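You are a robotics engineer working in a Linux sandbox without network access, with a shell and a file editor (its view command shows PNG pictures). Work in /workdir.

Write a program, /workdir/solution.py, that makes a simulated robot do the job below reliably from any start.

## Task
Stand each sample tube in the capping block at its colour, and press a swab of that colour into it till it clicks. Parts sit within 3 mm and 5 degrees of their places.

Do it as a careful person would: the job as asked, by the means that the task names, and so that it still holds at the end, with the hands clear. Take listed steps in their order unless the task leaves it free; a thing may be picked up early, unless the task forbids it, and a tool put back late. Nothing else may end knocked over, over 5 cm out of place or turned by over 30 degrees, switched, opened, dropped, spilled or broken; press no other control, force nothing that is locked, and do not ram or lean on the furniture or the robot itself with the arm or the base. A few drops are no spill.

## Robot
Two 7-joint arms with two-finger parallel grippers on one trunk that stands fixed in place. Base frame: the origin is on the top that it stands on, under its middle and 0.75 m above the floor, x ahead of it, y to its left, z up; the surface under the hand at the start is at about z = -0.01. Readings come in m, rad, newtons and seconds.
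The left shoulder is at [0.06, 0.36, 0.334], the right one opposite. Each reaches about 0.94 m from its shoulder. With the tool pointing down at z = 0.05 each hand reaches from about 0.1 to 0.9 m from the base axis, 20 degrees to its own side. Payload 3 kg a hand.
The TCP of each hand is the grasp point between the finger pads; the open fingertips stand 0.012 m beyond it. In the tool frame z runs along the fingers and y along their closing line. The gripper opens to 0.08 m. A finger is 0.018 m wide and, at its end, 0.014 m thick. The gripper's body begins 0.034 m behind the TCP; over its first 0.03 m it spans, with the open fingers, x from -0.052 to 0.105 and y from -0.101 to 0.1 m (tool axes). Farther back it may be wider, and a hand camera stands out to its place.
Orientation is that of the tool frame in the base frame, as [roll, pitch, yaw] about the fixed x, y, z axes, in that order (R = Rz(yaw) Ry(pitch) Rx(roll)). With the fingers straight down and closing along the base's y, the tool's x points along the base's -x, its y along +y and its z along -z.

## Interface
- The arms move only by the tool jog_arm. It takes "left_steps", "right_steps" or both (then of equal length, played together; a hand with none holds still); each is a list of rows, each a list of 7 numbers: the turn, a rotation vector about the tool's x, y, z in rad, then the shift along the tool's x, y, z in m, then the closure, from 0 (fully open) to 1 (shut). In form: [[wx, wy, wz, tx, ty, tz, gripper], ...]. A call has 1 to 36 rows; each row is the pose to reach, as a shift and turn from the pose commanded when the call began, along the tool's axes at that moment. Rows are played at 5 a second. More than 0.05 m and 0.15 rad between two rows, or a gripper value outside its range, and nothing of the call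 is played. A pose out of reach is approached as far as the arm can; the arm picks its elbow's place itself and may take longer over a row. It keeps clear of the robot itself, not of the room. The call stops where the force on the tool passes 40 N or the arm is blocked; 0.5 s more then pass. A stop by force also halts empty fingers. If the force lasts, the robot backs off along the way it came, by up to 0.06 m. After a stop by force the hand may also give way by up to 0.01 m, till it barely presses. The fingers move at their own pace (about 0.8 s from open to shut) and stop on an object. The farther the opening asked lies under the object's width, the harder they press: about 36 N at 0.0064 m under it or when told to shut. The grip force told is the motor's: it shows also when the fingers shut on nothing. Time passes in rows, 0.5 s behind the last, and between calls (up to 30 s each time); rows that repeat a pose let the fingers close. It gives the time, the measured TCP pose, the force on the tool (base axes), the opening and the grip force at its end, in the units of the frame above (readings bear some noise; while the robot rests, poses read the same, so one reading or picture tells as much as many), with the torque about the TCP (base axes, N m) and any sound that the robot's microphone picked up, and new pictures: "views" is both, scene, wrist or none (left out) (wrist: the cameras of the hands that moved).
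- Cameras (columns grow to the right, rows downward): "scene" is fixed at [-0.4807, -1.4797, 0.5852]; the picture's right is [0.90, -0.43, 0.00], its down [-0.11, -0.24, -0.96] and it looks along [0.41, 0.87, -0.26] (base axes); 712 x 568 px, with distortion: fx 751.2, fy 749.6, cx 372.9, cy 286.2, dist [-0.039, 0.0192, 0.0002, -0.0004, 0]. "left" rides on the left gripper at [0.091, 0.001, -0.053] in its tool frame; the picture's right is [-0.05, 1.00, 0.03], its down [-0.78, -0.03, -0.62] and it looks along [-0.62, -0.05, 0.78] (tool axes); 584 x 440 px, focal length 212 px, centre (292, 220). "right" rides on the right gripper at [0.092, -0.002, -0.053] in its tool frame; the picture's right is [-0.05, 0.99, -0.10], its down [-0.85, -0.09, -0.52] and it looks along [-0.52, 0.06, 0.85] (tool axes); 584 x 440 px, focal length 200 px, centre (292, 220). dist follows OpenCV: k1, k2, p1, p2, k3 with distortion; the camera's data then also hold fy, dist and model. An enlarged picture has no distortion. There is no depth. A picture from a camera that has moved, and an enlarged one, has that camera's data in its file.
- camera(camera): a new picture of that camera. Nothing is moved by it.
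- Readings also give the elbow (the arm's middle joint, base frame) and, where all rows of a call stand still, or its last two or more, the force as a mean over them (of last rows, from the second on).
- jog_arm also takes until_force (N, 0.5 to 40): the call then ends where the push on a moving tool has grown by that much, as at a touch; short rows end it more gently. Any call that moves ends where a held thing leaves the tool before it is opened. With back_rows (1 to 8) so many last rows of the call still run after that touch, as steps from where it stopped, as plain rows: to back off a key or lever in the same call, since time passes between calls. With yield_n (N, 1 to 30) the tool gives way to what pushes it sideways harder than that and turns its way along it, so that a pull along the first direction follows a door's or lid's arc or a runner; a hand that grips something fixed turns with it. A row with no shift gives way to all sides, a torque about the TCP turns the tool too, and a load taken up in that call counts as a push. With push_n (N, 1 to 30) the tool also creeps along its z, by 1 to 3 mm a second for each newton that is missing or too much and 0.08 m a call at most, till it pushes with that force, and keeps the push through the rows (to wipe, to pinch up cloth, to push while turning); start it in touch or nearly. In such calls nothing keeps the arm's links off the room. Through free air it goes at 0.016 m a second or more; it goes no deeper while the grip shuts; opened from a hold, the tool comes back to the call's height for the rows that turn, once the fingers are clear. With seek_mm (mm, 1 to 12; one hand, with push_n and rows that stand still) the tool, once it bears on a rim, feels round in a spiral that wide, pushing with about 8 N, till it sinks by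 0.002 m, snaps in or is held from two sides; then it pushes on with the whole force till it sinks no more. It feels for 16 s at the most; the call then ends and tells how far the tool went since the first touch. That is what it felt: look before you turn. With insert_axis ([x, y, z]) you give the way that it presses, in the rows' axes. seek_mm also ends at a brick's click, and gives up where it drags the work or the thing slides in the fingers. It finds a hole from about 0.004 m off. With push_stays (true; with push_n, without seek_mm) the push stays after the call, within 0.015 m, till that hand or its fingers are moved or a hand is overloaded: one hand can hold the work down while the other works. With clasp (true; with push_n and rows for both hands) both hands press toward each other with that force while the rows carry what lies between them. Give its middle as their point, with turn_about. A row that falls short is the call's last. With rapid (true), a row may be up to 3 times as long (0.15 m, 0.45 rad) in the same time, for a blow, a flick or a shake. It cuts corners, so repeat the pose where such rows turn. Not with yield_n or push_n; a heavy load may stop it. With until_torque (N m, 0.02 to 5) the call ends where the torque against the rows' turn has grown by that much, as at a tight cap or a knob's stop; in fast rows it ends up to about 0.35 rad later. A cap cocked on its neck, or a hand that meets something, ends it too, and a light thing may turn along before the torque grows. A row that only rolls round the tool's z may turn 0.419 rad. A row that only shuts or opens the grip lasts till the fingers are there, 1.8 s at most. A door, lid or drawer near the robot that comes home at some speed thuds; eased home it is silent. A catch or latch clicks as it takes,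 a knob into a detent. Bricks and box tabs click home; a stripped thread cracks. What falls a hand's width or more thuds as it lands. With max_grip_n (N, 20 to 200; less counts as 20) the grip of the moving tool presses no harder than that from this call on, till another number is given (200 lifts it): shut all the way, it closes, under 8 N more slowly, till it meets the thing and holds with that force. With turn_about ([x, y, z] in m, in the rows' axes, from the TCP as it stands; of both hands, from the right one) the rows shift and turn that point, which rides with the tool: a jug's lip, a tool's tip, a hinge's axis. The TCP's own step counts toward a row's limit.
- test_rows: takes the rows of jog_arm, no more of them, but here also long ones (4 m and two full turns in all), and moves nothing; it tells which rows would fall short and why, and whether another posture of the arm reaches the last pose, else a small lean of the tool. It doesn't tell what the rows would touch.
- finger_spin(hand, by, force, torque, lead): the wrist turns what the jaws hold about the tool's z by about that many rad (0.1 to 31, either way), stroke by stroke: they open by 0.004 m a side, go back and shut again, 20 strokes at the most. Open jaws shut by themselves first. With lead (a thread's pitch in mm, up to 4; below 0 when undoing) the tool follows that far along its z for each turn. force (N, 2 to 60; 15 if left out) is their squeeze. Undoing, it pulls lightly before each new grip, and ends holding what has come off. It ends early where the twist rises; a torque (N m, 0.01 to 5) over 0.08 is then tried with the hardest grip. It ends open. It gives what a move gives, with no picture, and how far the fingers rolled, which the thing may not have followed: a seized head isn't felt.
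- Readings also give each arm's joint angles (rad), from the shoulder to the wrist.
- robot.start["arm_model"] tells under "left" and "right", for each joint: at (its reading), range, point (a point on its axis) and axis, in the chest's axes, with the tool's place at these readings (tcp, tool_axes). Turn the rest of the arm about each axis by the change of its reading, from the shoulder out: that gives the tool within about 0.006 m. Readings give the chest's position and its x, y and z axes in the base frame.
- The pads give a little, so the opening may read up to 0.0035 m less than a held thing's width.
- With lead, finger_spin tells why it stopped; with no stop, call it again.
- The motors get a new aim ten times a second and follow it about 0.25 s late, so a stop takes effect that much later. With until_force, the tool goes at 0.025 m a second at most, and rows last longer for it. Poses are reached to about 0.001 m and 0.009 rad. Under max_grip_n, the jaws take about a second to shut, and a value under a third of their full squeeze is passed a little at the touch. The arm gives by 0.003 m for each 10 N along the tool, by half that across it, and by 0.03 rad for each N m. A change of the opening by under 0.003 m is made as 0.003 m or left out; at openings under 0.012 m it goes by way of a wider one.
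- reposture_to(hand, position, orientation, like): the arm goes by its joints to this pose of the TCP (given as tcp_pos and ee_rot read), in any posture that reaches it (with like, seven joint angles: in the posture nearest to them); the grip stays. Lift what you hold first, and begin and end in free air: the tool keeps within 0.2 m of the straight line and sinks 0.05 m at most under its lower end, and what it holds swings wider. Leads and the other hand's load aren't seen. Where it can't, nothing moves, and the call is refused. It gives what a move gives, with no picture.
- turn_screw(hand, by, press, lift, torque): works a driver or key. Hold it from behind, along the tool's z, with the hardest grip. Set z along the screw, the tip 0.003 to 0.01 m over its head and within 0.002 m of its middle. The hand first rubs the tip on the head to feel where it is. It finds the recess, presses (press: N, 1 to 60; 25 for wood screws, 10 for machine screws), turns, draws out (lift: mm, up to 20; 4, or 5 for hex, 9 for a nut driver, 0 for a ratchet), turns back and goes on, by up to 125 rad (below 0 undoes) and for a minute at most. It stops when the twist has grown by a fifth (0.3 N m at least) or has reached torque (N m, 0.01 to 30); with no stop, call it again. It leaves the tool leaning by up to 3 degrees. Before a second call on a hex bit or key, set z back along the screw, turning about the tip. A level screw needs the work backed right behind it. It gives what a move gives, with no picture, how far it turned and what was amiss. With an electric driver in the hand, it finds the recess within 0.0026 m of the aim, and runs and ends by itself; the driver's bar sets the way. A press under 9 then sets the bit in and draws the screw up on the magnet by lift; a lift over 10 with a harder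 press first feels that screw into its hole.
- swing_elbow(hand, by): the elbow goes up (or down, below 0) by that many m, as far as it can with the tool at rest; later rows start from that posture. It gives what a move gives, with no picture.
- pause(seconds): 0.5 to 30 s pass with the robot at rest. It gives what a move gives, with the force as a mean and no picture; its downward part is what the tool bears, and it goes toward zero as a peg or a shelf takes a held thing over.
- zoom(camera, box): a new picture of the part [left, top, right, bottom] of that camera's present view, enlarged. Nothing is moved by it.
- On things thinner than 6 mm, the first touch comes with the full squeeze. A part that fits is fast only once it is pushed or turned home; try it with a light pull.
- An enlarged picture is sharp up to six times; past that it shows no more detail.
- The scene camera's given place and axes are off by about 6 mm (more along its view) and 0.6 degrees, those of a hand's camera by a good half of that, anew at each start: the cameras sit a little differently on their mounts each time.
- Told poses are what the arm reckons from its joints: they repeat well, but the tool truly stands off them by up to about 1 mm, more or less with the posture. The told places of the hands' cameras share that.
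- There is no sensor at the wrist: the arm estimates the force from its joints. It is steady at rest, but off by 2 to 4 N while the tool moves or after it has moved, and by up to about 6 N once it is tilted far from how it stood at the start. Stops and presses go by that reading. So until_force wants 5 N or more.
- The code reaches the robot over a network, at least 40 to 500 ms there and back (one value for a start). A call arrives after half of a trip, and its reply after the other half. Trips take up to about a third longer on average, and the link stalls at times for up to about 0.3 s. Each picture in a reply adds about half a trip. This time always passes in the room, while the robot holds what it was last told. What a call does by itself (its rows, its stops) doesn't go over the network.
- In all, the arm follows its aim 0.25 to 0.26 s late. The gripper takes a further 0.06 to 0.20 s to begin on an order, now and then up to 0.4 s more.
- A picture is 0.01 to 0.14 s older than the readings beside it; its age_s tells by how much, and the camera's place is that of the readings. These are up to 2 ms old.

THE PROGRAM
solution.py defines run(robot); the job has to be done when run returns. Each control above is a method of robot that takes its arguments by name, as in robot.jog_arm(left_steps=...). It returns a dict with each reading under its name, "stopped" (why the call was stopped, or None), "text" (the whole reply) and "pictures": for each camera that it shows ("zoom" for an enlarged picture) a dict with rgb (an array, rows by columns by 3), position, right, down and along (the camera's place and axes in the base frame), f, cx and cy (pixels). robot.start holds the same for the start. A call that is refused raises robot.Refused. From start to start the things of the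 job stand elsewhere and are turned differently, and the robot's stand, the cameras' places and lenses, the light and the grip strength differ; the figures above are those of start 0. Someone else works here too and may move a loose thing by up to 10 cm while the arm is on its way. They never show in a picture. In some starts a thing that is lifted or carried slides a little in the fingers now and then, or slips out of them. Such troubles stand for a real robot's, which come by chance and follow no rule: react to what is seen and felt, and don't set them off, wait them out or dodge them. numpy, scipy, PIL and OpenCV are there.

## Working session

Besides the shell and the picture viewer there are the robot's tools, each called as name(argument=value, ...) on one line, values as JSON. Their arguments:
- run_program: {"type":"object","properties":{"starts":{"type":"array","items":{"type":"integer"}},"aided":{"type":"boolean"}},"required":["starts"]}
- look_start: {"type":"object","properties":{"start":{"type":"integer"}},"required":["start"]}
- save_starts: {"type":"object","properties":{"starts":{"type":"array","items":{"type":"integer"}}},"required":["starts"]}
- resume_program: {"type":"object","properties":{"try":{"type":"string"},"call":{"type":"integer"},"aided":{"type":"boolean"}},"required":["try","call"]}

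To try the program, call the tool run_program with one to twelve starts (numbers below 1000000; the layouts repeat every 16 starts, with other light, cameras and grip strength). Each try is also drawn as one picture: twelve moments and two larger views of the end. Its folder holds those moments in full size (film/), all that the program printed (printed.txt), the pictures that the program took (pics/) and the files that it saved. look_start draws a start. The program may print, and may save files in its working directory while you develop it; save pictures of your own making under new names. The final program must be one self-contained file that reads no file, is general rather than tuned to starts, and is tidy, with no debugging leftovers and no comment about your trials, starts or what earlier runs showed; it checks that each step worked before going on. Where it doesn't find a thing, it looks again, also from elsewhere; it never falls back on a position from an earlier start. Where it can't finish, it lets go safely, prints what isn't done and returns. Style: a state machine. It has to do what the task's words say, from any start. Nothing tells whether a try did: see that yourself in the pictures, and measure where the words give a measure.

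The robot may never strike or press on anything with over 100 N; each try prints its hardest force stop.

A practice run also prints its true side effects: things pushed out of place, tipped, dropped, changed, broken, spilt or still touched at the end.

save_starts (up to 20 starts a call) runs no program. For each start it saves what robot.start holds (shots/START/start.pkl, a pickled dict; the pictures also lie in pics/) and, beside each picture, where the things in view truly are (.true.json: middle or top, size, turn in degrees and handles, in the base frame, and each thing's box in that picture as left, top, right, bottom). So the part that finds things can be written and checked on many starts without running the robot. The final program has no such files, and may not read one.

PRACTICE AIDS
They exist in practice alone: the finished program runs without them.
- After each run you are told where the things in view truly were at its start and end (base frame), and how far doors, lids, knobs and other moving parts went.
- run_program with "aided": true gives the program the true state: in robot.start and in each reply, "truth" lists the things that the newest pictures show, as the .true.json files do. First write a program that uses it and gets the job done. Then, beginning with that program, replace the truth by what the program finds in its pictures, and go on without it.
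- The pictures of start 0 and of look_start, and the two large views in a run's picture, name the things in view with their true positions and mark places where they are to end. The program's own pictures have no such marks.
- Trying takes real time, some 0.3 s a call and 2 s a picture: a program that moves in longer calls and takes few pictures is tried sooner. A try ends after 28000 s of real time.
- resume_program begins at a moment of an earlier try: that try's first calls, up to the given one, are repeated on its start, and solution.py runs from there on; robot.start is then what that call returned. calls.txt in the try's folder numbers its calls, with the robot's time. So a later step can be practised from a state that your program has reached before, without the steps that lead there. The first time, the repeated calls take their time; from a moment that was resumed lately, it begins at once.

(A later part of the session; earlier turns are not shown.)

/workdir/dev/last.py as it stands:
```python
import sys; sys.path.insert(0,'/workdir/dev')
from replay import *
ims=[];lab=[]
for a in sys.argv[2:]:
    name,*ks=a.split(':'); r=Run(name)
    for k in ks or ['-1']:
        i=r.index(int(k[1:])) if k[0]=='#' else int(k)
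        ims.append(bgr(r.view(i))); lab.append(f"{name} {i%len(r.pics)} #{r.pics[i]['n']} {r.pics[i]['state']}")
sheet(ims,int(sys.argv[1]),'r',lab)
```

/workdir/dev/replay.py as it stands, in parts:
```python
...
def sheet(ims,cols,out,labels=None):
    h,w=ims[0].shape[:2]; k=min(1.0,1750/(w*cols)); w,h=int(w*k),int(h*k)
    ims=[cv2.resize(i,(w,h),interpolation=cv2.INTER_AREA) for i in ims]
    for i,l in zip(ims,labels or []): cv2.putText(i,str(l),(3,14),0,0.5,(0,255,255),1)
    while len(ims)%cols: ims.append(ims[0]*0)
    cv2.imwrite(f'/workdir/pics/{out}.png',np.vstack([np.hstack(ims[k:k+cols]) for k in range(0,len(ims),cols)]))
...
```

```bash
cd /workdir && cat > dev/pp.py <<'E'
"""pp.py RUN COLS n n n: sheet of saved pictures"""
import sys; sys.path.insert(0,'/workdir/dev')
from replay import *
sheet([cv2.imread(f'/workdir/runs/{sys.argv[1]}/pics/{int(n):03d}_zoom.png') for n in sys.argv[3:]],int(sys.argv[2]),'r',sys.argv[3:])
E
python3 dev/pp.py 020_start111 3 295 302 306 309 314 324; grep "^calib\|^loose\|^approach\|^held\|^tube\|^check" runs/021_start111/log.txt | cut -c1-220
```

```text
calib left Block(centre=array([ 0.223 , -0.0885,  0.0281]), yaw=-1.6011114620394955, colours=(0, 2, 1, 0, 2, 1)) [1. 1. 1. 1.] [0.0042 0.0005 0.0061]
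calib right Block(centre=array([ 0.2223, -0.0884,  0.0295]), yaw=-1.6070553395150777, colours=(0, 2, 1, 0, 2, 1)) [1. 1. 1. 1.] [ 0.002  -0.001  -0.0003]
loose green tube [ 0.3189 -0.4086  0.0994] [ 0.0002 -0.0007  1.    ] ERR [-0.1 -0.6  1.4] tilt 0.0/0
loose red tube [ 0.3877 -0.332   0.1   ] [-0.0009 -0.0001  1.    ] ERR [-0.2  1.   2. ] tilt 0.1/0
loose green tube [ 0.3371 -0.3224  0.0992] [ 0.     -0.0006  1.    ] ERR [-0.9 -0.4  1.2] tilt 0.0/0
loose red tube [ 0.328  -0.3656  0.0992] [ 0.0003 -0.0001  1.    ] ERR [-1.  -0.6  1.2] tilt 0.0/0
loose blue tube [ 0.3692 -0.4177  0.1003] [-0.0002 -0.0004  1.    ] ERR [-0.7  1.3  2.3] tilt 0.0/0
loose blue tube [ 0.3785 -0.3749  0.1002] [ 0.     -0.0005  1.    ] ERR [-0.5  1.2  2.2] tilt 0.0/0
loose red swab [0.1418 0.0954 0.1222] [ 0.0001 -0.0001  1.    ] ERR [ 1.8 -1.5  3.2] tilt 0.0/0
loose red swab [0.1852 0.1884 0.1201] [-0.0005 -0.0001  1.    ] ERR [0.3 0.4 1.1] tilt 0.0/0
loose blue swab [0.1933 0.1001 0.1213] [-0.     -0.0001  1.    ] ERR [ 1.3 -0.9  2.3] tilt 0.0/0
loose green swab [0.1885 0.1447 0.1206] [-0.0001 -0.0001  1.    ] ERR [-0.5 -0.3  1.6] tilt 0.0/0
loose green swab [0.1347 0.1851 0.1206] [ 0.0001 -0.0002  1.    ] ERR [0.7 0.1 1.6] tilt 0.0/0
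loose blue swab [0.1397 0.1375 0.1241] [ 0.0201 -0.0433  0.9989] ERR [ 1.6 -1.1  5.1] tilt 2.7/0
approach red tube [ 0.0001 -0.0001 -0.0001] ERR [-0.2  0.7  1.9] tilt 0.3/0
held [ -0.1279   0.8114 -20.9346] [ 0.0084 -0.0021 -1.    ] change [-0.4722  0.8114  0.1624] 0.21 ERR [-0.4 -0.3  1.6] tilt 0.2/0
held [ -0.2118   0.7723 -20.3248] [ 0.0031 -0.0009 -1.    ] change [-0.0839 -0.039   0.6097] 0.31 ERR [-0.1 -0.2  0.9] tilt 0.1/0
check [-0.0003 -0.0005  0.    ] [-0.0033  0.0044  1.    ] ERR [-0.2 -0.2  0.8] tilt 0.3/0
approach blue tube [-0.0011 -0.0017 -0.0001] ERR [-2.3 -0.4  2.1] tilt 0.3/0
held [  2.5137   1.105  -19.5834] [ 0.134   0.009  -0.9909] change [-0.1999  1.105   0.778 ] 0.71 ERR [-0.4 -1.7  0.2] tilt 0.8/1
held [  2.4365   1.2885 -19.8505] [ 0.1349  0.0109 -0.9908] change [-0.0772  0.1836 -0.2671] 0.12 ERR [-0.1 -2.5  1. ] tilt 0.8/1
check [-0.0007 -0.0006  0.0001] [-0.0043  0.0019  1.    ] ERR [ 0.2 -2.2  0.8] tilt 0.3/0
approach green tube [ 0.0004  0.0015 -0.0001] ERR [-0.5  0.8  1.1] tilt 0.3/0
held [ -0.1743   0.2314 -21.0702] [ 0.0014  0.0011 -1.    ] change [-0.361   0.2314  0.3613] 0.09 ERR [0.3 0.8 0.5] tilt 0.2/0
held [ -0.2382   0.3306 -20.6479] [-0.0034  0.0016 -1.    ] change [-0.0639  0.0992  0.4223] 0.28 ERR [ 0.   0.7 -0.1] tilt 0.4/0
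check [-0.0001 -0.0002  0.    ] [ 0.0014 -0.0003  1.    ] ERR [-0.8  0.4  0.8] tilt 0.1/0
approach red tube [ 0.0005  0.0017 -0.0001] ERR [-0.5  0.7  1.1] tilt 0.4/0
held [ -3.3571   0.2261 -20.0837] [-0.1262  0.0027 -0.992 ] change [-0.2698  0.2261  0.6237] 0.18 ERR [-0.7  0.6 -0.3] tilt 0.2/0
held [ -3.5962   0.4008 -19.5664] [-0.13    0.0035 -0.9915] change [-0.239   0.1747  0.5174] 0.23 ERR [-0.4  0.7 -0.1] tilt 0.1/0
check [ 0.0004  0.0017 -0.0001] [-0.0013  0.0146  0.9999] ERR [-0.5 -0.5  0.7] tilt 0.8/1
approach blue tube [-0.0009 -0.0007 -0.    ] ERR [-1.5  0.5  2.3] tilt 0.3/0
held [  5.6085   1.1545 -19.1351] [ 0.2774  0.0028 -0.9608] change [-0.2893  1.1545  0.5799] 0.24 ERR [-1.7 -1.   0.8] tilt 0.2/0
held [  5.7029   1.5403 -19.5262] [ 0.2778  0.0023 -0.9606] change [ 0.0944  0.3858 -0.3911] 0.04 ERR [-1.4 -1.   1.5] tilt 0.2/0
check [-0.0013  0.0005  0.0001] [-0.0042  0.0057  1.    ] ERR [-1.5 -1.2  0.9] tilt 0.4/0
approach green tube [ 0.0008  0.0019 -0.0003] ERR [-0.4  0.9  1.1] tilt 0.5/0
held [ -5.3459   0.2646 -18.6056] [-0.2723 -0.0007 -0.9622] change [0.0278 0.2646 1.4913] 0.14 ERR [-0.1 -1.5  0.1] tilt 0.4/1
held [ -5.7449   0.3317 -19.0064] [-0.2741  0.0017 -0.9617] change [-0.399   0.0671 -0.4008] 0.18 ERR [ 0.7 -1.  -0.2] tilt 0.4/0
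check [ 0.0003  0.0002 -0.0001] [-0.0026  0.0012  1.    ] ERR [-0.3 -1.3  0.7] tilt 0.2/0
approach red swab [-0.0023  0.0002 -0.0014] ERR [-0.4 -1.4  1.8] tilt 0.1/0
held [ -0.5605   0.9209 -10.7046] [-0.0058 -0.0003 -1.    ] change [-0.0966  0.9209  0.5436] 0.28 ERR [-1.4 -0.6  1.2] tilt 0.5/1
held [ -0.6014   0.9795 -10.5879] [-0.006  -0.0003 -1.    ] change [-0.041   0.0587  0.1167] 0.01 ERR [-1.3 -1.2  0.9] tilt 0.1/0
tube [-0.0008 -0.0004  0.    ] [-0.0065  0.0047  1.    ] ERR [-0.8 -0.7  0.8] tilt 0.5/0
check [-0.      0.0004  0.0006] [-0.0003  0.0002  1.    ] ERR [-0.  -0.2  0.4] tilt 0.0/0
approach blue swab [-0.0019 -0.0003 -0.0009] ERR [-0.5 -1.1  1.5] tilt 0.1/0
held [ -0.2894   0.7981 -10.2416] [-0.0071 -0.0004 -1.    ] change [-0.1003  0.7981  0.7425] 0.46 ERR [-1.4 -0.8  0. ] tilt 0.4/0
held [ -0.3124   0.868  -10.2943] [-0.0073 -0.0006 -1.    ] change [-0.0231  0.0699 -0.0527] 0.01 ERR [-0.9 -1.3  0.2] tilt 0.5/0
tube [-0.0004  0.0007  0.0001] [-0.0005  0.0046  1.    ] ERR [-0.4 -1.6  0.9] tilt 0.3/0
check [-0.0014  0.0005  0.0003] [-0.0008  0.0003  1.    ] ERR [-0.7 -1.   0.1] tilt 0.0/0
approach green swab [-0.0002 -0.0011 -0.0004] ERR [ 0.3 -1.4  1.2] tilt 0.0/0
held [ -0.2524   0.7479 -11.071 ] [-0.0168 -0.0003 -0.9999] change [-0.2205  0.7479  0.1274] 1.11 ERR [-1.9 -1.   0.8] tilt 0.9/0
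held [ -0.2539   0.6431 -10.6269] [-0.0171 -0.0005 -0.9999] change [-0.0015 -0.1049  0.4441] 0.02 ERR [-0.8 -1.8 -0.1] tilt 0.1/1
tube [-0.0002 -0.0012  0.    ] [-0.002   0.0037  1.    ] ERR [-0.9 -1.   0.8] tilt 0.2/0
check [-0.0001 -0.0008  0.0005] [-0.0005  0.0002  1.    ] ERR [-0.7 -0.2  0.3] tilt 0.0/0
approach red swab [-0.0003 -0.0006  0.0001] ERR [-0.  -0.2  1.2] tilt 0.0/0
held [ 1.5918  1.0694 -9.5817] [ 0.1251 -0.0001 -0.9921] change [-0.1505  1.0694  0.1442] 0.64 ERR [-1.5 -0.6 -0.2] tilt 0.8/0
held [  1.6266   1.0706 -10.0525] [ 0.1249  0.0001 -0.9922] change [ 0.0348  0.0011 -0.4708] 0.02 ERR [-1.4 -0.8  1. ] tilt 0.2/1
tube [-0.0006 -0.0004  0.    ] [-0.0025  0.0149  0.9999] ERR [-1.1 -0.9  0.7] tilt 0.9/1
check [-0.0011  0.0009 -0.    ] [-0.0009  0.0003  1.    ] ERR [-1.1 -0.5 -0.2] tilt 0.1/0
approach blue swab [-0.0032 -0.0003 -0.0011] ERR [-1.6 -1.3  4.1] tilt 2.8/0
held [ 2.519   1.0959 -8.8653] [ 0.2669 -0.0003 -0.9637] change [-0.3671  1.0959 -0.6209] 2.98 ERR [-2.7 -1.4  4. ] tilt 3.1/3
held [ 2.3424  1.3812 -8.4394] [ 0.2671 -0.0003 -0.9637] change [-0.1765  0.2853  0.4259] 0.01 ERR [-2.3 -2.1  3.2] tilt 0.2/1
tube [0.0002 0.0003 0.    ] [-0.0059  0.0046  1.    ] ERR [-1.2 -0.9  0.9] tilt 0.4/0
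held [ 2.2748  0.9497 -8.4391] [ 0.2672 -0.0002 -0.9636] change [-0.0676 -0.4316  0.0003] 0.01 ERR [-1.7 -2.8  3.6] tilt 0.2/1
check [-0.001   0.0004 -0.0001] [-0.0015  0.0004  1.    ] ERR [-1.2 -1.1 -0.4] tilt 0.1/0
approach green swab [-0.0009 -0.0009 -0.0004] ERR [ 0.8 -0.8  1.1] tilt 0.0/0
held [ 2.1842  0.8127 -9.3552] [ 0.2601 -0.     -0.9656] change [-0.1     0.8127 -0.181 ] 0.92 ERR [-1.8 -0.1  0. ] tilt 1.0/0
held [ 2.2284  0.8524 -9.6252] [ 0.2602  0.0001 -0.9656] change [ 0.0443  0.0397 -0.2699] 0.01 ERR [-1.4 -0.3  0.7] tilt 0.1/1
tube [-0.0004  0.0005  0.    ] [-0.0043  0.003   1.    ] ERR [-0.6 -0.8  0.7] tilt 0.3/0
check [-0.0003  0.0013  0.0002] [-0.001   0.0006  1.    ] ERR [-0.9 -0.1  0. ] tilt 0.1/0[ WARN:0@0.261] global loadsave.cpp:275 findDecoder imread_('/workdir/runs/020_start111/pics/295_zoom.png'): can't open/read file: check file path/integrity
[ WARN:0@0.261] global loadsave.cpp:275 findDecoder imread_('/workdir/runs/020_start111/pics/302_zoom.png'): can't open/read file: check file path/integrity
[ WARN:0@0.261] global loadsave.cpp:275 findDecoder imread_('/workdir/runs/020_start111/pics/306_zoom.png'): can't open/read file: check file path/integrity
[ WARN:0@0.270] global loadsave.cpp:275 findDecoder imread_('/workdir/runs/020_start111/pics/314_zoom.png'): can't open/read file: check file path/integrity
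[ WARN:0@0.270] global loadsave.cpp:275 findDecoder imread_('/workdir/runs/020_start111/pics/324_zoom.png'): can't open/read file: check file path/integrity
Traceback (most recent call last):
  File "/workdir/dev/pp.py", line 4, in <module>
    sheet([cv2.imread(f'/workdir/runs/{sys.argv[1]}/pics/{int(n):03d}_zoom.png') for n in sys.argv[3:]],int(sys.argv[2]),'r',sys.argv[3:])
    ~~~~~^^^^^^^^^^^^^^^^^^^^^^^^^^^^^^^^^^^^^^^^^^^^^^^^^^^^^^^^^^^^^^^^^^^^^^^^^^^^^^^^^^^^^^^^^^^^^^^^^^^^^^^^^^^^^^^^^^^^^^^^^^^^^^^^^
  File "/workdir/dev/replay.py", line 30, in sheet
    h,w=ims[0].shape[:2]; k=min(1.0,1750/(w*cols)); w,h=int(w*k),int(h*k)
        ^^^^^^^^^^^^
AttributeError: 'NoneType' object has no attribute 'shape'
```

View /workdir/pics/r.png

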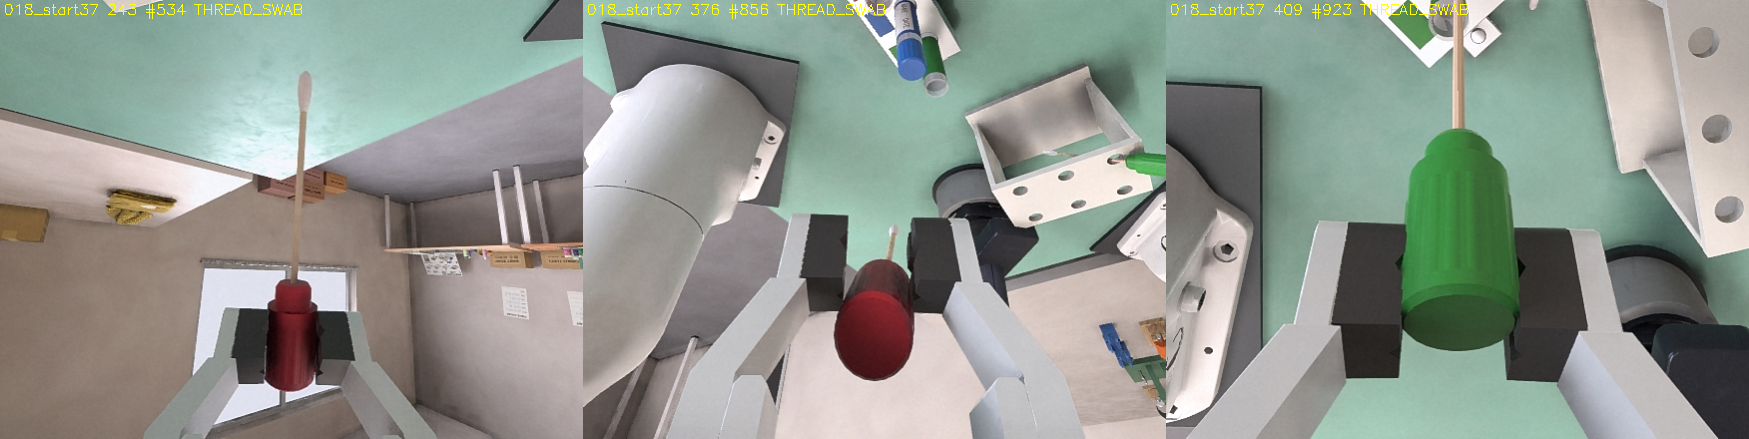

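```bash
cd /workdir && grep "^cand.*swab\|stray\|peak" runs/021_start111/log.txt | cut -c1-150; echo; for d in runs/015_* runs/016_* runs/021_*; do echo -n "$d: "; awk '/STATE CHOOSE/{exit} /^cand.*swab/{printf "%s ", $NF}' $d/log.txt; grep -h "^calib" $d/log.txt | sed 's/.*centre=array(\[\(.*\)\]), yaw=\([-0-9.]\{7\}\).*\] \[/\1 \2 [/' | tr '\n' '|'; echo; done; python3 dev/last.py 3 '021_start100:#275' '021_start100:#305' '021_start111:#321'
```

```text
cand red swab [0.1405 0.0975 0.1198] 3.37 [0.1418 0.0954 0.1222] 1.0
cand red swab [0.1855 0.189  0.1198] 2.49 [0.1852 0.1884 0.1201] 0.96
cand blue swab [0.193  0.102  0.1198] 1.36 [0.1933 0.1001 0.1213] 0.98
cand green swab [0.1885 0.1455 0.1198] 1.24 [0.1885 0.1447 0.1206] 0.79
cand green swab [ 0.3235 -0.246   0.1198] 0.66 [ 0.3218 -0.2422  0.1195] 0.19
cand green swab [0.133  0.1845 0.1198] 0.65 [0.1347 0.1851 0.1206] 0.74
  peak [0.135  0.14   0.1068] 2.99
  stray (0, 0, 1) blue swab [0.1367 0.1416 0.1211] [-0.0702  0.1056  0.9919] 0.49
  stray (1, 1, 0) blue swab [0.136  0.1444 0.1166] [-0.4698  0.8828 -0.0003] 0.38
  stray (1, 1, 1) blue swab [0.1397 0.1375 0.1241] [ 0.0201 -0.0433  0.9989] 0.82

runs/015_start0: 1.0 1.0 0.99 0.96 0.84 0.82 0.19 0.19  0.23  , -0.0959,  0.0264 -1.5605 [ 0.0014  0.0019 -0.0029]| 0.2294, -0.0958,  0.0262 -1.5625 [0.0004 0.0001 0.0078]|
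runs/015_start1: 0.97 0.9 0.84 0.94 0.93 0.81 0.19 0.19 0.2 0.2191, 0.1308, 0.031  -1.5748 [0.004  0.0005 0.0064]|0.2186, 0.1313, 0.0312 -1.5770 [-0.0036  0.0038 -0.0012]|
runs/015_start2: 0.99 0.99 0.99 1.0 1.0 0.29 0.97 0.19 0.3049, 0.2084, 0.0274 -2.3729 [-0.0024 -0.0002 -0.0046]|0.3053, 0.2079, 0.0267 -2.3767 [0.0022 0.0013 0.0046]|
runs/015_start4: 0.92 0.97 0.92 0.92 0.83 0.82 0.18 0.99 1.0 0.95 0.88 0.98 0.97 0.32 0.19 0.19 0.1752, 0.0542, 0.0282 -1.6925 [ 0.0019 -0.0042  0.0011]|0.175 , 0.0545, 0.0269 -1.6879 [-0.0005 -0.0025  0.0012]|
runs/015_start5: 0.99 0.93 0.98 0.97 0.93 0.98 0.19 0.18 0.17 0.17 0.23 0.3014, 0.2206, 0.0306 -2.3253 [ 0.0022 -0.0032  0.004 ]|0.3016, 0.2208, 0.0318 -2.3218 [-0.0012 -0.0007 -0.0054]|
runs/015_start7: 0.98 0.95 0.99 0.95 0.97 0.95 0.19 0.19 0.17 0.21 0.16  0.2084, -0.0075,  0.0302 -1.6429 [-0.0009  0.0001  0.0076]| 0.2087, -0.0079,  0.0301 -1.6453 [ 0.0008  0.0043 -0.0028]|
runs/015_start8: 1.0 0.99 0.99 0.98 1.0 0.95 0.19 0.19 0.2 0.2153, 0.0854, 0.0354 -1.6516 [0.0008 0.0009 0.001 ]|0.2158, 0.0852, 0.0345 -1.6553 [-0.0016 -0.0005 -0.0052]|
runs/015_start9: 0.98 0.99 0.94 0.98 0.91 0.89 0.23 0.2557, 0.1947, 0.0282 -2.3647 [-0.0002 -0.0022 -0.0061]|0.2565, 0.1945, 0.0283 -2.3677 [-0.0022  0.0046 -0.0103]|
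runs/016_start10: 0.98 0.97 0.96 0.97 0.94 0.92 0.19 0.24 0.32 0.34 0.2944, 0.226 , 0.0272 -2.3264 [-0.0016  0.0015  0.0048]|0.2942, 0.2261, 0.0277 -2.3255 [0.0015 0.0021 0.0056]|
runs/016_start12: 0.99 0.99 0.99 1.0 0.9 1.0 0.2251, 0.0696, 0.027  -1.5915 [ 0.0008 -0.001  -0.0055]|0.2256, 0.0689, 0.0269 -1.5918 [-0.0007  0.0004  0.0042]|
runs/016_start13: 1.0 1.0 1.0 1.0 1.0 1.0 0.29 1.0 1.0 1.0 1.0 1.0 1.0 0.33 0.21 0.29 0.23 0.2446, 0.2134, 0.0298 -1.6307 [0.002  0.0004 0.0018]|0.2447, 0.2133, 0.0305 -1.6285 [ 0.0016  0.0014 -0.0064]|
runs/016_start14: 0.94 0.99 1.0 0.98 0.97 0.93 0.14 0.38 0.2152, 0.0744, 0.0271 -1.6397 [ 0.0006  0.0009 -0.0003]|0.2155, 0.0739, 0.0272 -1.6413 [-0.     -0.0021  0.0041]|
runs/016_start15: 1.0 0.98 1.0 0.99 0.91 0.99 0.19  0.2233, -0.0878,  0.029  -1.6025 [0.001 0.    0.002]| 0.2236, -0.0874,  0.0286 -1.6018 [-0.004   0.0028  0.004 ]|
runs/016_start19: 0.99 0.99 0.96 0.99 0.95 0.95 0.25 0.23  0.161 , -0.0158,  0.0357 -1.5467 [ 0.0005 -0.0025 -0.0074]| 0.1612, -0.016 ,  0.0356 -1.5464 [0.0012 0.0009 0.0021]|
runs/016_start22: 0.98 1.0 0.99 0.99 0.99 0.99 0.24 0.2 0.19  0.1948, -0.0432,  0.0353 -1.5354 [-0.0018  0.001   0.0009]| 0.195 , -0.0433,  0.0353 -1.5356 [ 0.0013 -0.0002  0.0002]|
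runs/016_start27: 0.94 0.99 0.94 0.85 0.98 0.82 0.26 0.34  0.2761, -0.2056,  0.0357 -1.4953 [-0.0015 -0.0014  0.0011]| 0.2764, -0.205 ,  0.0355 -1.4955 [0.0012 0.002  0.004 ]|
runs/021_start100: 0.87 0.96 0.93 0.85 0.99 0.87 0.19 0.19 0.175 , 0.0536, 0.0285 -1.6910 [-0.0024  0.0003 -0.0015]|0.1753, 0.0532, 0.0282 -1.6912 [ 0.0062 -0.0018  0.0063]|
runs/021_start109: 1.0 1.0 1.0 1.0 0.99 0.94 1.0 1.0 1.0 1.0 0.97 0.97 0.27 0.26 0.26 0.28 0.2457, 0.2132, 0.0296 -1.6369 [-0.0001 -0.0035  0.0018]|0.2441, 0.2131, 0.0305 -1.6336 [0.002  0.0041 0.006 ]|
runs/021_start111: 1.0 0.96 0.98 0.79 0.19 0.74  0.223 , -0.0885,  0.0281 -1.6011 [0.0042 0.0005 0.0061]| 0.2223, -0.0884,  0.0295 -1.6070 [ 0.002  -0.001  -0.0003]|
```

View /workdir/pics/r.png

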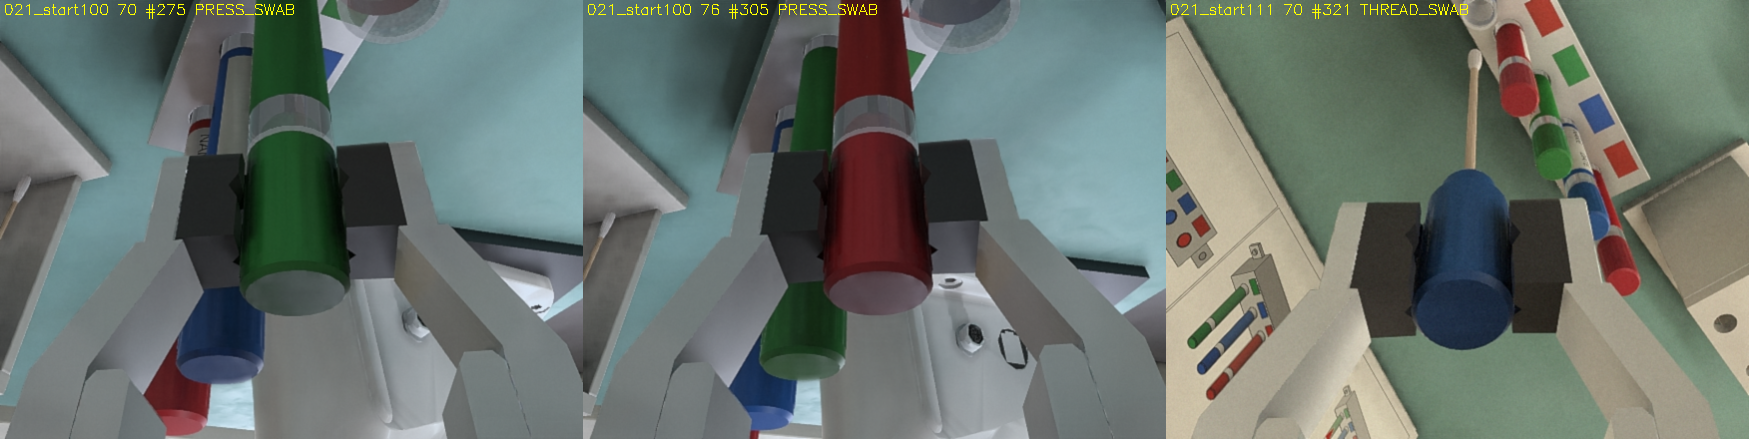

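```bash
cd /workdir && awk '{printf "%s:%s:%s ", $1,$2,substr($4,1,1)}' runs/020_start109/calls.txt | cut -c1100-5000; echo; grep -n "part_outline\|locate_held\|look_at_held" src/*.py dev/t_held.py | cut -c1-170
```

```text
z 107:161.6:z 108:161.9:z 109:162.3:z 110:162.6:t 111:167.1:j 112:167.4:t 113:171.5:j 114:171.7:z 115:172.1:z 116:172.4:z 117:172.7:z 118:173.1:t 119:175.6:j 120:175.8:z 121:176.2:z 122:176.5:z 123:176.8:z 124:177.2:t 125:180.7:j 126:180.9:z 127:181.3:z 128:181.6:z 129:182.0:z 130:182.3:z 131:200.8:t 132:204.3:j 133:205.3:s 134:207.3:r 135:207.5:t 136:214.1:j 137:214.3:z 138:215.4:j 139:218.0:j 140:219.3:j 141:221.4:j 142:225.4:j 143:225.6:z 144:226.9:j 145:230.7:j 146:230.9:z 147:236.6:j 148:238.1:j 149:239.2:j 150:239.5:z 151:244.8:t 152:246.7:j 153:248.0:r 154:248.2:t 155:251.8:j 156:252.0:z 157:253.2:j 158:255.9:j 159:257.5:j 160:259.6:j 161:264.3:j 162:265.9:s 163:266.1:z 164:267.5:j 165:271.3:j 166:271.5:z 167:272.8:j 168:273.7:j 169:274.6:j 170:280.1:j 171:282.1:j 172:283.2:j 173:284.6:j 174:284.8:t 175:292.3:j 176:292.6:t 177:296.9:j 178:298.2:s 179:298.4:z 180:298.8:z 181:299.1:z 182:299.5:z 183:299.8:z 184:300.1:z 185:300.5:t 186:303.4:j 187:303.6:z 188:304.0:z 189:304.3:z 190:304.6:z 191:305.0:z 192:305.3:t 193:310.2:j 194:311.4:r 195:311.6:t 196:315.6:j 197:315.8:z 198:316.1:z 199:316.5:z 200:316.8:t 201:319.6:j 202:319.8:z 203:320.1:z 204:320.5:z 205:320.8:z 206:331.0:t 207:334.1:j 208:335.9:r 209:336.2:t 210:339.8:j 211:340.0:z 212:341.1:j 213:342.0:j 214:344.8:j 215:346.1:j 216:348.2:j 217:353.0:j 218:354.1:s 219:358.1:j 220:359.6:s 221:362.1:j 222:362.4:z 223:363.6:j 224:367.3:j 225:367.6:z 226:373.5:j 227:374.8:j 228:375.9:j 229:376.1:z 230:380.2:t 231:387.8:j 232:390.7:j 233:391.7:s 234:394.2:j 235:395.3:s 236:397.1:r 237:397.4:t 238:403.2:j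 239:403.4:z 240:404.5:j 241:407.3:j 242:408.6:j 243:410.7:j 244:416.1:j 245:416.3:z 246:417.5:j 247:421.2:j 248:421.5:z 249:427.2:j 250:428.5:j 251:429.6:j 252:429.8:z 253:432.7:t 254:437.2:j 255:437.4:z 256:440.4:j 257:441.7:j 258:443.8:j 259:448.8:j 260:449.0:z 261:450.2:j 262:454.0:j 263:454.2:z 264:459.8:j 265:461.3:j 266:462.5:j 267:462.7:z 268:464.3:t 269:469.1:j 270:469.3:z 271:470.4:j 272:473.1:j 273:474.4:j 274:476.6:j 275:482.5:j 276:482.8:z 277:484.0:j 278:487.8:j 279:488.0:z 280:489.2:j 281:494.4:j 282:495.8:j 283:496.9:j 284:497.1:z 285:501.3:t 286:507.9:j 287:508.1:t 288:514.6:j 289:514.9:z 290:517.5:j 291:519.0:j 292:521.2:j 293:525.5:j 294:525.7:z 295:526.9:j 296:527.8:j 297:528.8:j 298:534.9:j 299:535.1:z 300:536.4:j 301:539.5:j 302:540.4:j 303:541.3:j 304:542.2:j 305:543.2:j 306:544.1:j 307:545.0:j 308:546.0:j 309:546.9:j 310:548.6:j 311:549.7:j 312:550.0:z 313:553.0:t 314:556.1:j 315:557.1:r 316:557.4:t 317:561.9:j 318:562.2:z 319:563.4:j 320:564.3:j 321:566.6:j 322:567.5:j 323:569.1:j 324:571.2:j 325:575.0:j 326:575.2:z 327:576.4:j 328:582.7:j 329:582.9:z 330:584.2:j 331:587.1:j 332:588.0:j 333:589.0:j 334:589.9:j 335:590.8:j 336:591.7:j 337:592.6:j 338:593.6:j 339:594.9:j 340:596.0:j 341:596.2:z 342:598.0:t 343:601.1:j 344:602.2:r 345:602.5:t 346:605.6:j 347:605.9:z 348:607.0:j 349:609.4:j 350:610.3:j 351:611.8:j 352:614.0:j 353:617.1:j 354:617.3:z 355:618.6:j 356:619.5:j 357:625.6:j 358:625.8:z 359:629.3:j 360:630.2:j 361:631.2:j 362:632.1:j 363:633.0:j 364:634.0:j 365:634.9:j 366:635.8:j 367:636.7:j 368:638.5:j 369:639.6:j 370:639.8:z 371:642.1:t 372:645.2:j 373:646.3:r 374:646.6:t 375:649.9:j 376:650.1:z 377:651.4:j 378:652.3:j 379:654.6:j 380:656.1:j 381:658.3:j 382:661.6:j 383:661.8:z 384:663.0:j 385:669.1:j 386:669.3:z 387:670.6:j 388:673.7:j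 389:674.6:j 390:675.6:j 391:676.5:j 392:677.4:j 393:678.3:j 394:680.1:j 395:681.2:j 396:681.4:z 397:683.2:t 398:686.9:j 399:688.5:s 400:689.8:r 401:690.0:t 402:693.8:j 403:694.0:z 404:696.6:j 405:698.1:j 406:700.3:j 407:703.0:j 408:703.2:z 409:704.4:j 410:710.5:j 411:710.8:z 412:712.1:j 413:715.2:j 414:716.1:j 415:717.0:j 416:718.0:j 417:718.9:j 418:719.8:j 419:720.8:j 420:722.5:j 421:723.6:j 422:723.8:z 423:725.0:t 424:729.7:j 425:731.0:s 426:733.1:r 427:733.4:t 428:736.3:j 429:736.5:z 430:737.8:j 431:740.1:j

src/20_vision.py:126:def part_outline(part, eye, fallen=False, gripped=False):
src/20_vision.py:229:    change, shares = fit_outline(views, lambda change, view: part_outline(nudged(change), view.eye, part.fallen),
src/20_vision.py:242:    return outline_contrast(view, part_outline(part, view.eye, part.fallen), gap)
src/20_vision.py:537:def locate_held(view, pose, held):
src/20_vision.py:540:        return part_outline(pose.to_base(part), view.eye, gripped=True)
src/50_job.py:340:    def look_at_held(self, also=(), stick=False):
src/50_job.py:348:        seen = locate_held(view, arm.pose, self.held)
src/50_job.py:378:            self.look_at_held()
src/50_job.py:389:                self.look_at_held()
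src/50_job.py:404:        view = self.look_at_held([self.block.hole(slot), self.block.patch(slot)])
src/50_job.py:413:        self.look_at_held(stick=self.held.kind is SWAB)
src/50_job.py:422:        self.look_at_held(stick=True)
src/50_job.py:425:        seen = relocate(self.look_at_held([tube.at(LABEL_SPAN[1])]), tube)
src/50_job.py:440:                self.look_at_held()
src/50_job.py:446:                    self.look_at_held()
dev/t_held.py:18:        h=S.locate_held(v,P,held); g=h and S.aim_of_swab(v,P,h)
```

```bash
cd /workdir && cat > solution.py <<'E'
def run(robot):
    print(" | ".join(l for l in robot.start["text"].splitlines() if not l.startswith(("left_", "chest"))))
E
```

```text
(no output)
```

resume_program(try="020_start109", call=169)

```text
start 109: the program ran to its end; ended at 275 s after 0 calls; force stops 0; side effects: sample tube is still touched; picture: runs/022_start109/film.png
truly, at the start (base frame, m): red sample tube middle [0.326, 0.431, 0.05], turned 117.0 degrees; blue sample tube middle [0.377, 0.44, 0.05], turned 48.0 degrees; green sample tube middle [0.369, 0.483, 0.05], turned 87.0 degrees; red sample tube middle [0.318, 0.474, 0.05], turned -148.0 degrees; blue sample tube middle [0.385, 0.397, 0.05], turned -28.0 degrees; green sample tube middle [0.334, 0.387, 0.05], turned -8.0 degrees; red capped swab middle [0.106, 0.007, 0.066], turned 44.0 degrees; blue capped swab middle [0.158, 0.011, 0.066], turned 88.0 degrees; green capped swab middle [0.099, 0.094, 0.066], turned 123.0 degrees; red capped swab middle [0.103, 0.05, 0.066], turned 65.0 degrees; blue capped swab middle [0.154, 0.055, 0.066], turned 70.0 degrees; green capped swab middle [0.151, 0.099, 0.066], turned 160.0 degrees; leaflet middle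 [0.574, 0.218, 0.127], turned -92.0 degrees; white tube holder middle [0.352, 0.435, 0.008], turned -80.0 degrees; taped carton of sample tubes middle [0.637, 0.67, 0.074], turned -92.0 degrees
truly, at the end (base frame, m): red sample tube middle [0.25, 0.314, 0.088], turned 167.0 degrees; blue sample tube middle [0.377, 0.44, 0.05], turned 48.0 degrees; green sample tube middle [0.369, 0.483, 0.05], turned 87.0 degrees; red sample tube middle [0.318, 0.474, 0.05], turned -148.0 degrees; blue sample tube middle [0.385, 0.397, 0.05], turned -28.0 degrees; green sample tube middle [0.247, 0.233, 0.05], turned -8.0 degrees; red capped swab middle [0.106, 0.007, 0.066], turned 44.0 degrees; blue capped swab middle [0.158, 0.011, 0.066], turned 88.0 degrees; green capped swab middle [0.099, 0.094, 0.066], turned 123.0 degrees; red capped swab middle [0.103, 0.05, 0.066], turned 65.0 degrees; blue capped swab middle [0.154, 0.055, 0.066], turned 70.0 degrees; green capped swab middle [0.151, 0.099, 0.066], turned 160.0 degrees; white tube holder middle [0.352, 0.435, 0.008], turned -80.0 degrees; white swab holder middle [0.129, 0.053, 0.045], turned -85.0 degrees; leaflet middle [0.574, 0.218, 0.127], turned -92.0 degrees
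clock: 274.6 | right_tcp_pos: [0.2499, 0.3131, 0.1159] | right_ee_rot: [3.14, 0.449, -1.22] | right_force: [-0.1, 2.6, 0.0] | right_ft_torque: [-0.15, -0.26, 0.05] | right_grip_width: 0.0178 | right_finger_force: 38.6 | right_joint angles: [1.054, 0.648, 0.255, 1.862, 0.417, 0.321, -1.066] | right_elbow: [0.1677, -0.129, 0.5379] | right joints allow a turn about the tool's z of: [3.491, -3.491]
```

resume_program(try="020_start109", call=172)

```text
start 109: the program ran to its end; ended at 283 s after 0 calls; force stops 0; side effects: none; picture: runs/023_start109/film.png
truly, at the start (base frame, m): red sample tube middle [0.326, 0.431, 0.05], turned 117.0 degrees; blue sample tube middle [0.377, 0.44, 0.05], turned 48.0 degrees; green sample tube middle [0.369, 0.483, 0.05], turned 87.0 degrees; red sample tube middle [0.318, 0.474, 0.05], turned -148.0 degrees; blue sample tube middle [0.385, 0.397, 0.05], turned -28.0 degrees; green sample tube middle [0.334, 0.387, 0.05], turned -8.0 degrees; red capped swab middle [0.106, 0.007, 0.066], turned 44.0 degrees; blue capped swab middle [0.158, 0.011, 0.066], turned 88.0 degrees; green capped swab middle [0.099, 0.094, 0.066], turned 123.0 degrees; red capped swab middle [0.103, 0.05, 0.066], turned 65.0 degrees; blue capped swab middle [0.154, 0.055, 0.066], turned 70.0 degrees; green capped swab middle [0.151, 0.099, 0.066], turned 160.0 degrees; leaflet middle [0.574, 0.218, 0.127], turned -92.0 degrees; white tube holder middle [0.352, 0.435, 0.008], turned -80.0 degrees; taped carton of sample tubes middle [0.637, 0.67, 0.074], turned -92.0 degrees
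truly, at the end (base frame, m): red sample tube middle [0.25, 0.314, 0.05], turned 167.0 degrees; blue sample tube middle [0.377, 0.44, 0.05], turned 48.0 degrees; green sample tube middle [0.369, 0.483, 0.05], turned 87.0 degrees; red sample tube middle [0.318, 0.474, 0.05], turned -148.0 degrees; blue sample tube middle [0.385, 0.397, 0.05], turned -28.0 degrees; green sample tube middle [0.247, 0.233, 0.05], turned -8.0 degrees; red capped swab middle [0.106, 0.007, 0.066], turned 44.0 degrees; blue capped swab middle [0.158, 0.011, 0.066], turned 88.0 degrees; green capped swab middle [0.099, 0.094, 0.066], turned 123.0 degrees; red capped swab middle [0.103, 0.05, 0.066], turned 65.0 degrees; blue capped swab middle [0.154, 0.055, 0.066], turned 70.0 degrees; green capped swab middle [0.151, 0.099, 0.066], turned 160.0 degrees; white tube holder middle [0.352, 0.435, 0.008], turned -80.0 degrees; white swab holder middle [0.129, 0.053, 0.045], turned -85.0 degrees; leaflet middle [0.574, 0.218, 0.127], turned -92.0 degrees
clock: 283.2 | right_tcp_pos: [0.25, 0.3122, 0.1218] | right_ee_rot: [3.138, 0.445, -1.22] | right_force: [0.2, 0.7, -1.5] | right_ft_torque: [0.16, 0.0, -0.01] | right_grip_width: 0.0301 | right_finger_force: 0.2 | right_joint angles: [1.07, 0.632, 0.236, 1.866, 0.431, 0.339, -1.07] | right_elbow: [0.1637, -0.13, 0.5419] | right joints allow a turn about the tool's z of: [3.491, -3.491]
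```

resume_program(try="020_start109", call=173)

```text
start 109: the program ran to its end; ended at 285 s after 0 calls; force stops 0; side effects: none; picture: runs/024_start109/film.png
truly, at the start (base frame, m): red sample tube middle [0.326, 0.431, 0.05], turned 117.0 degrees; blue sample tube middle [0.377, 0.44, 0.05], turned 48.0 degrees; green sample tube middle [0.369, 0.483, 0.05], turned 87.0 degrees; red sample tube middle [0.318, 0.474, 0.05], turned -148.0 degrees; blue sample tube middle [0.385, 0.397, 0.05], turned -28.0 degrees; green sample tube middle [0.334, 0.387, 0.05], turned -8.0 degrees; red capped swab middle [0.106, 0.007, 0.066], turned 44.0 degrees; blue capped swab middle [0.158, 0.011, 0.066], turned 88.0 degrees; green capped swab middle [0.099, 0.094, 0.066], turned 123.0 degrees; red capped swab middle [0.103, 0.05, 0.066], turned 65.0 degrees; blue capped swab middle [0.154, 0.055, 0.066], turned 70.0 degrees; green capped swab middle [0.151, 0.099, 0.066], turned 160.0 degrees; leaflet middle [0.574, 0.218, 0.127], turned -92.0 degrees; white tube holder middle [0.352, 0.435, 0.008], turned -80.0 degrees; taped carton of sample tubes middle [0.637, 0.67, 0.074], turned -92.0 degrees
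truly, at the end (base frame, m): red sample tube middle [0.25, 0.314, 0.05], turned 167.0 degrees; blue sample tube middle [0.377, 0.44, 0.05], turned 48.0 degrees; green sample tube middle [0.369, 0.483, 0.05], turned 87.0 degrees; red sample tube middle [0.318, 0.474, 0.05], turned -148.0 degrees; blue sample tube middle [0.385, 0.397, 0.05], turned -28.0 degrees; green sample tube middle [0.247, 0.233, 0.05], turned -8.0 degrees; red capped swab middle [0.106, 0.007, 0.066], turned 44.0 degrees; blue capped swab middle [0.158, 0.011, 0.066], turned 88.0 degrees; green capped swab middle [0.099, 0.094, 0.066], turned 123.0 degrees; red capped swab middle [0.103, 0.05, 0.066], turned 65.0 degrees; blue capped swab middle [0.154, 0.055, 0.066], turned 70.0 degrees; green capped swab middle [0.151, 0.099, 0.066], turned 160.0 degrees; white tube holder middle [0.352, 0.435, 0.008], turned -80.0 degrees; white swab holder middle [0.129, 0.053, 0.045], turned -85.0 degrees; leaflet middle [0.574, 0.218, 0.127], turned -92.0 degrees
clock: 284.6 | right_tcp_pos: [0.25, 0.3126, 0.1804] | right_ee_rot: [3.138, 0.445, -1.22] | right_force: [2.0, 2.1, -1.8] | right_ft_torque: [0.02, 0.06, 0.03] | right_grip_width: 0.0301 | right_finger_force: 0.2 | right_joint angles: [1.073, 0.518, 0.222, 1.878, 0.4, 0.436, -1.011] | right_elbow: [0.1517, -0.152, 0.5689] | right joints allow a turn about the tool's z of: [3.316, -3.491]
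```

resume_program(try="020_start109", call=170)

```text
start 109: the program ran to its end; ended at 280 s after 0 calls; force stops 0; side effects: sample tube is still touched; picture: runs/025_start109/film.png
truly, at the start (base frame, m): red sample tube middle [0.326, 0.431, 0.05], turned 117.0 degrees; blue sample tube middle [0.377, 0.44, 0.05], turned 48.0 degrees; green sample tube middle [0.369, 0.483, 0.05], turned 87.0 degrees; red sample tube middle [0.318, 0.474, 0.05], turned -148.0 degrees; blue sample tube middle [0.385, 0.397, 0.05], turned -28.0 degrees; green sample tube middle [0.334, 0.387, 0.05], turned -8.0 degrees; red capped swab middle [0.106, 0.007, 0.066], turned 44.0 degrees; blue capped swab middle [0.158, 0.011, 0.066], turned 88.0 degrees; green capped swab middle [0.099, 0.094, 0.066], turned 123.0 degrees; red capped swab middle [0.103, 0.05, 0.066], turned 65.0 degrees; blue capped swab middle [0.154, 0.055, 0.066], turned 70.0 degrees; green capped swab middle [0.151, 0.099, 0.066], turned 160.0 degrees; leaflet middle [0.574, 0.218, 0.127], turned -92.0 degrees; white tube holder middle [0.352, 0.435, 0.008], turned -80.0 degrees; taped carton of sample tubes middle [0.637, 0.67, 0.074], turned -92.0 degrees
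truly, at the end (base frame, m): red sample tube middle [0.251, 0.314, 0.05], turned 167.0 degrees; blue sample tube middle [0.377, 0.44, 0.05], turned 48.0 degrees; green sample tube middle [0.369, 0.483, 0.05], turned 87.0 degrees; red sample tube middle [0.318, 0.474, 0.05], turned -148.0 degrees; blue sample tube middle [0.385, 0.397, 0.05], turned -28.0 degrees; green sample tube middle [0.247, 0.233, 0.05], turned -8.0 degrees; red capped swab middle [0.106, 0.007, 0.066], turned 44.0 degrees; blue capped swab middle [0.158, 0.011, 0.066], turned 88.0 degrees; green capped swab middle [0.099, 0.094, 0.066], turned 123.0 degrees; red capped swab middle [0.103, 0.05, 0.066], turned 65.0 degrees; blue capped swab middle [0.154, 0.055, 0.066], turned 70.0 degrees; green capped swab middle [0.151, 0.099, 0.066], turned 160.0 degrees; white tube holder middle [0.352, 0.435, 0.008], turned -80.0 degrees; white swab holder middle [0.129, 0.053, 0.045], turned -85.0 degrees; leaflet middle [0.574, 0.218, 0.127], turned -92.0 degrees
clock: 280.1 | right_tcp_pos: [0.2503, 0.3135, 0.0777] | right_ee_rot: [3.138, 0.443, -1.22] | right_force: [-1.1, -2.0, 13.3] | right_ft_torque: [-0.4, -0.04, 0.13] | right_grip_width: 0.0178 | right_finger_force: 38.6 | right_joint angles: [1.07, 0.73, 0.244, 1.831, 0.45, 0.281, -1.112] | right_elbow: [0.1717, -0.113, 0.5159] | right joints allow a turn about the tool's z of: [3.491, -3.491]
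```

resume_program(try="020_start109", call=171)

```text
start 109: the program ran to its end; ended at 282 s after 0 calls; force stops 0; side effects: none; picture: runs/026_start109/film.png
truly, at the start (base frame, m): red sample tube middle [0.326, 0.431, 0.05], turned 117.0 degrees; blue sample tube middle [0.377, 0.44, 0.05], turned 48.0 degrees; green sample tube middle [0.369, 0.483, 0.05], turned 87.0 degrees; red sample tube middle [0.318, 0.474, 0.05], turned -148.0 degrees; blue sample tube middle [0.385, 0.397, 0.05], turned -28.0 degrees; green sample tube middle [0.334, 0.387, 0.05], turned -8.0 degrees; red capped swab middle [0.106, 0.007, 0.066], turned 44.0 degrees; blue capped swab middle [0.158, 0.011, 0.066], turned 88.0 degrees; green capped swab middle [0.099, 0.094, 0.066], turned 123.0 degrees; red capped swab middle [0.103, 0.05, 0.066], turned 65.0 degrees; blue capped swab middle [0.154, 0.055, 0.066], turned 70.0 degrees; green capped swab middle [0.151, 0.099, 0.066], turned 160.0 degrees; leaflet middle [0.574, 0.218, 0.127], turned -92.0 degrees; white tube holder middle [0.352, 0.435, 0.008], turned -80.0 degrees; taped carton of sample tubes middle [0.637, 0.67, 0.074], turned -92.0 degrees
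truly, at the end (base frame, m): red sample tube middle [0.25, 0.314, 0.05], turned 167.0 degrees; blue sample tube middle [0.377, 0.44, 0.05], turned 48.0 degrees; green sample tube middle [0.369, 0.483, 0.05], turned 87.0 degrees; red sample tube middle [0.318, 0.474, 0.05], turned -148.0 degrees; blue sample tube middle [0.385, 0.397, 0.05], turned -28.0 degrees; green sample tube middle [0.247, 0.233, 0.05], turned -8.0 degrees; red capped swab middle [0.106, 0.007, 0.066], turned 44.0 degrees; blue capped swab middle [0.158, 0.011, 0.066], turned 88.0 degrees; green capped swab middle [0.099, 0.094, 0.066], turned 123.0 degrees; red capped swab middle [0.103, 0.05, 0.066], turned 65.0 degrees; blue capped swab middle [0.154, 0.055, 0.066], turned 70.0 degrees; green capped swab middle [0.151, 0.099, 0.066], turned 160.0 degrees; white tube holder middle [0.352, 0.435, 0.008], turned -80.0 degrees; white swab holder middle [0.129, 0.053, 0.045], turned -85.0 degrees; leaflet middle [0.574, 0.218, 0.127], turned -92.0 degrees
clock: 282.1 | right_tcp_pos: [0.2504, 0.3133, 0.0775] | right_ee_rot: [3.138, 0.445, -1.22] | right_force: [0.3, 2.2, 0.4] | right_mean force: [0.32, 2.22, 0.32] | right_ft_torque: [-0.02, -0.17, 0.1] | right_grip_width: 0.0301 | right_finger_force: 0.2 | right_joint angles: [1.066, 0.73, 0.248, 1.833, 0.45, 0.276, -1.112] | right_elbow: [0.173, -0.114, 0.5159] | right joints allow a turn about the tool's z of: [3.491, -3.491]
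```

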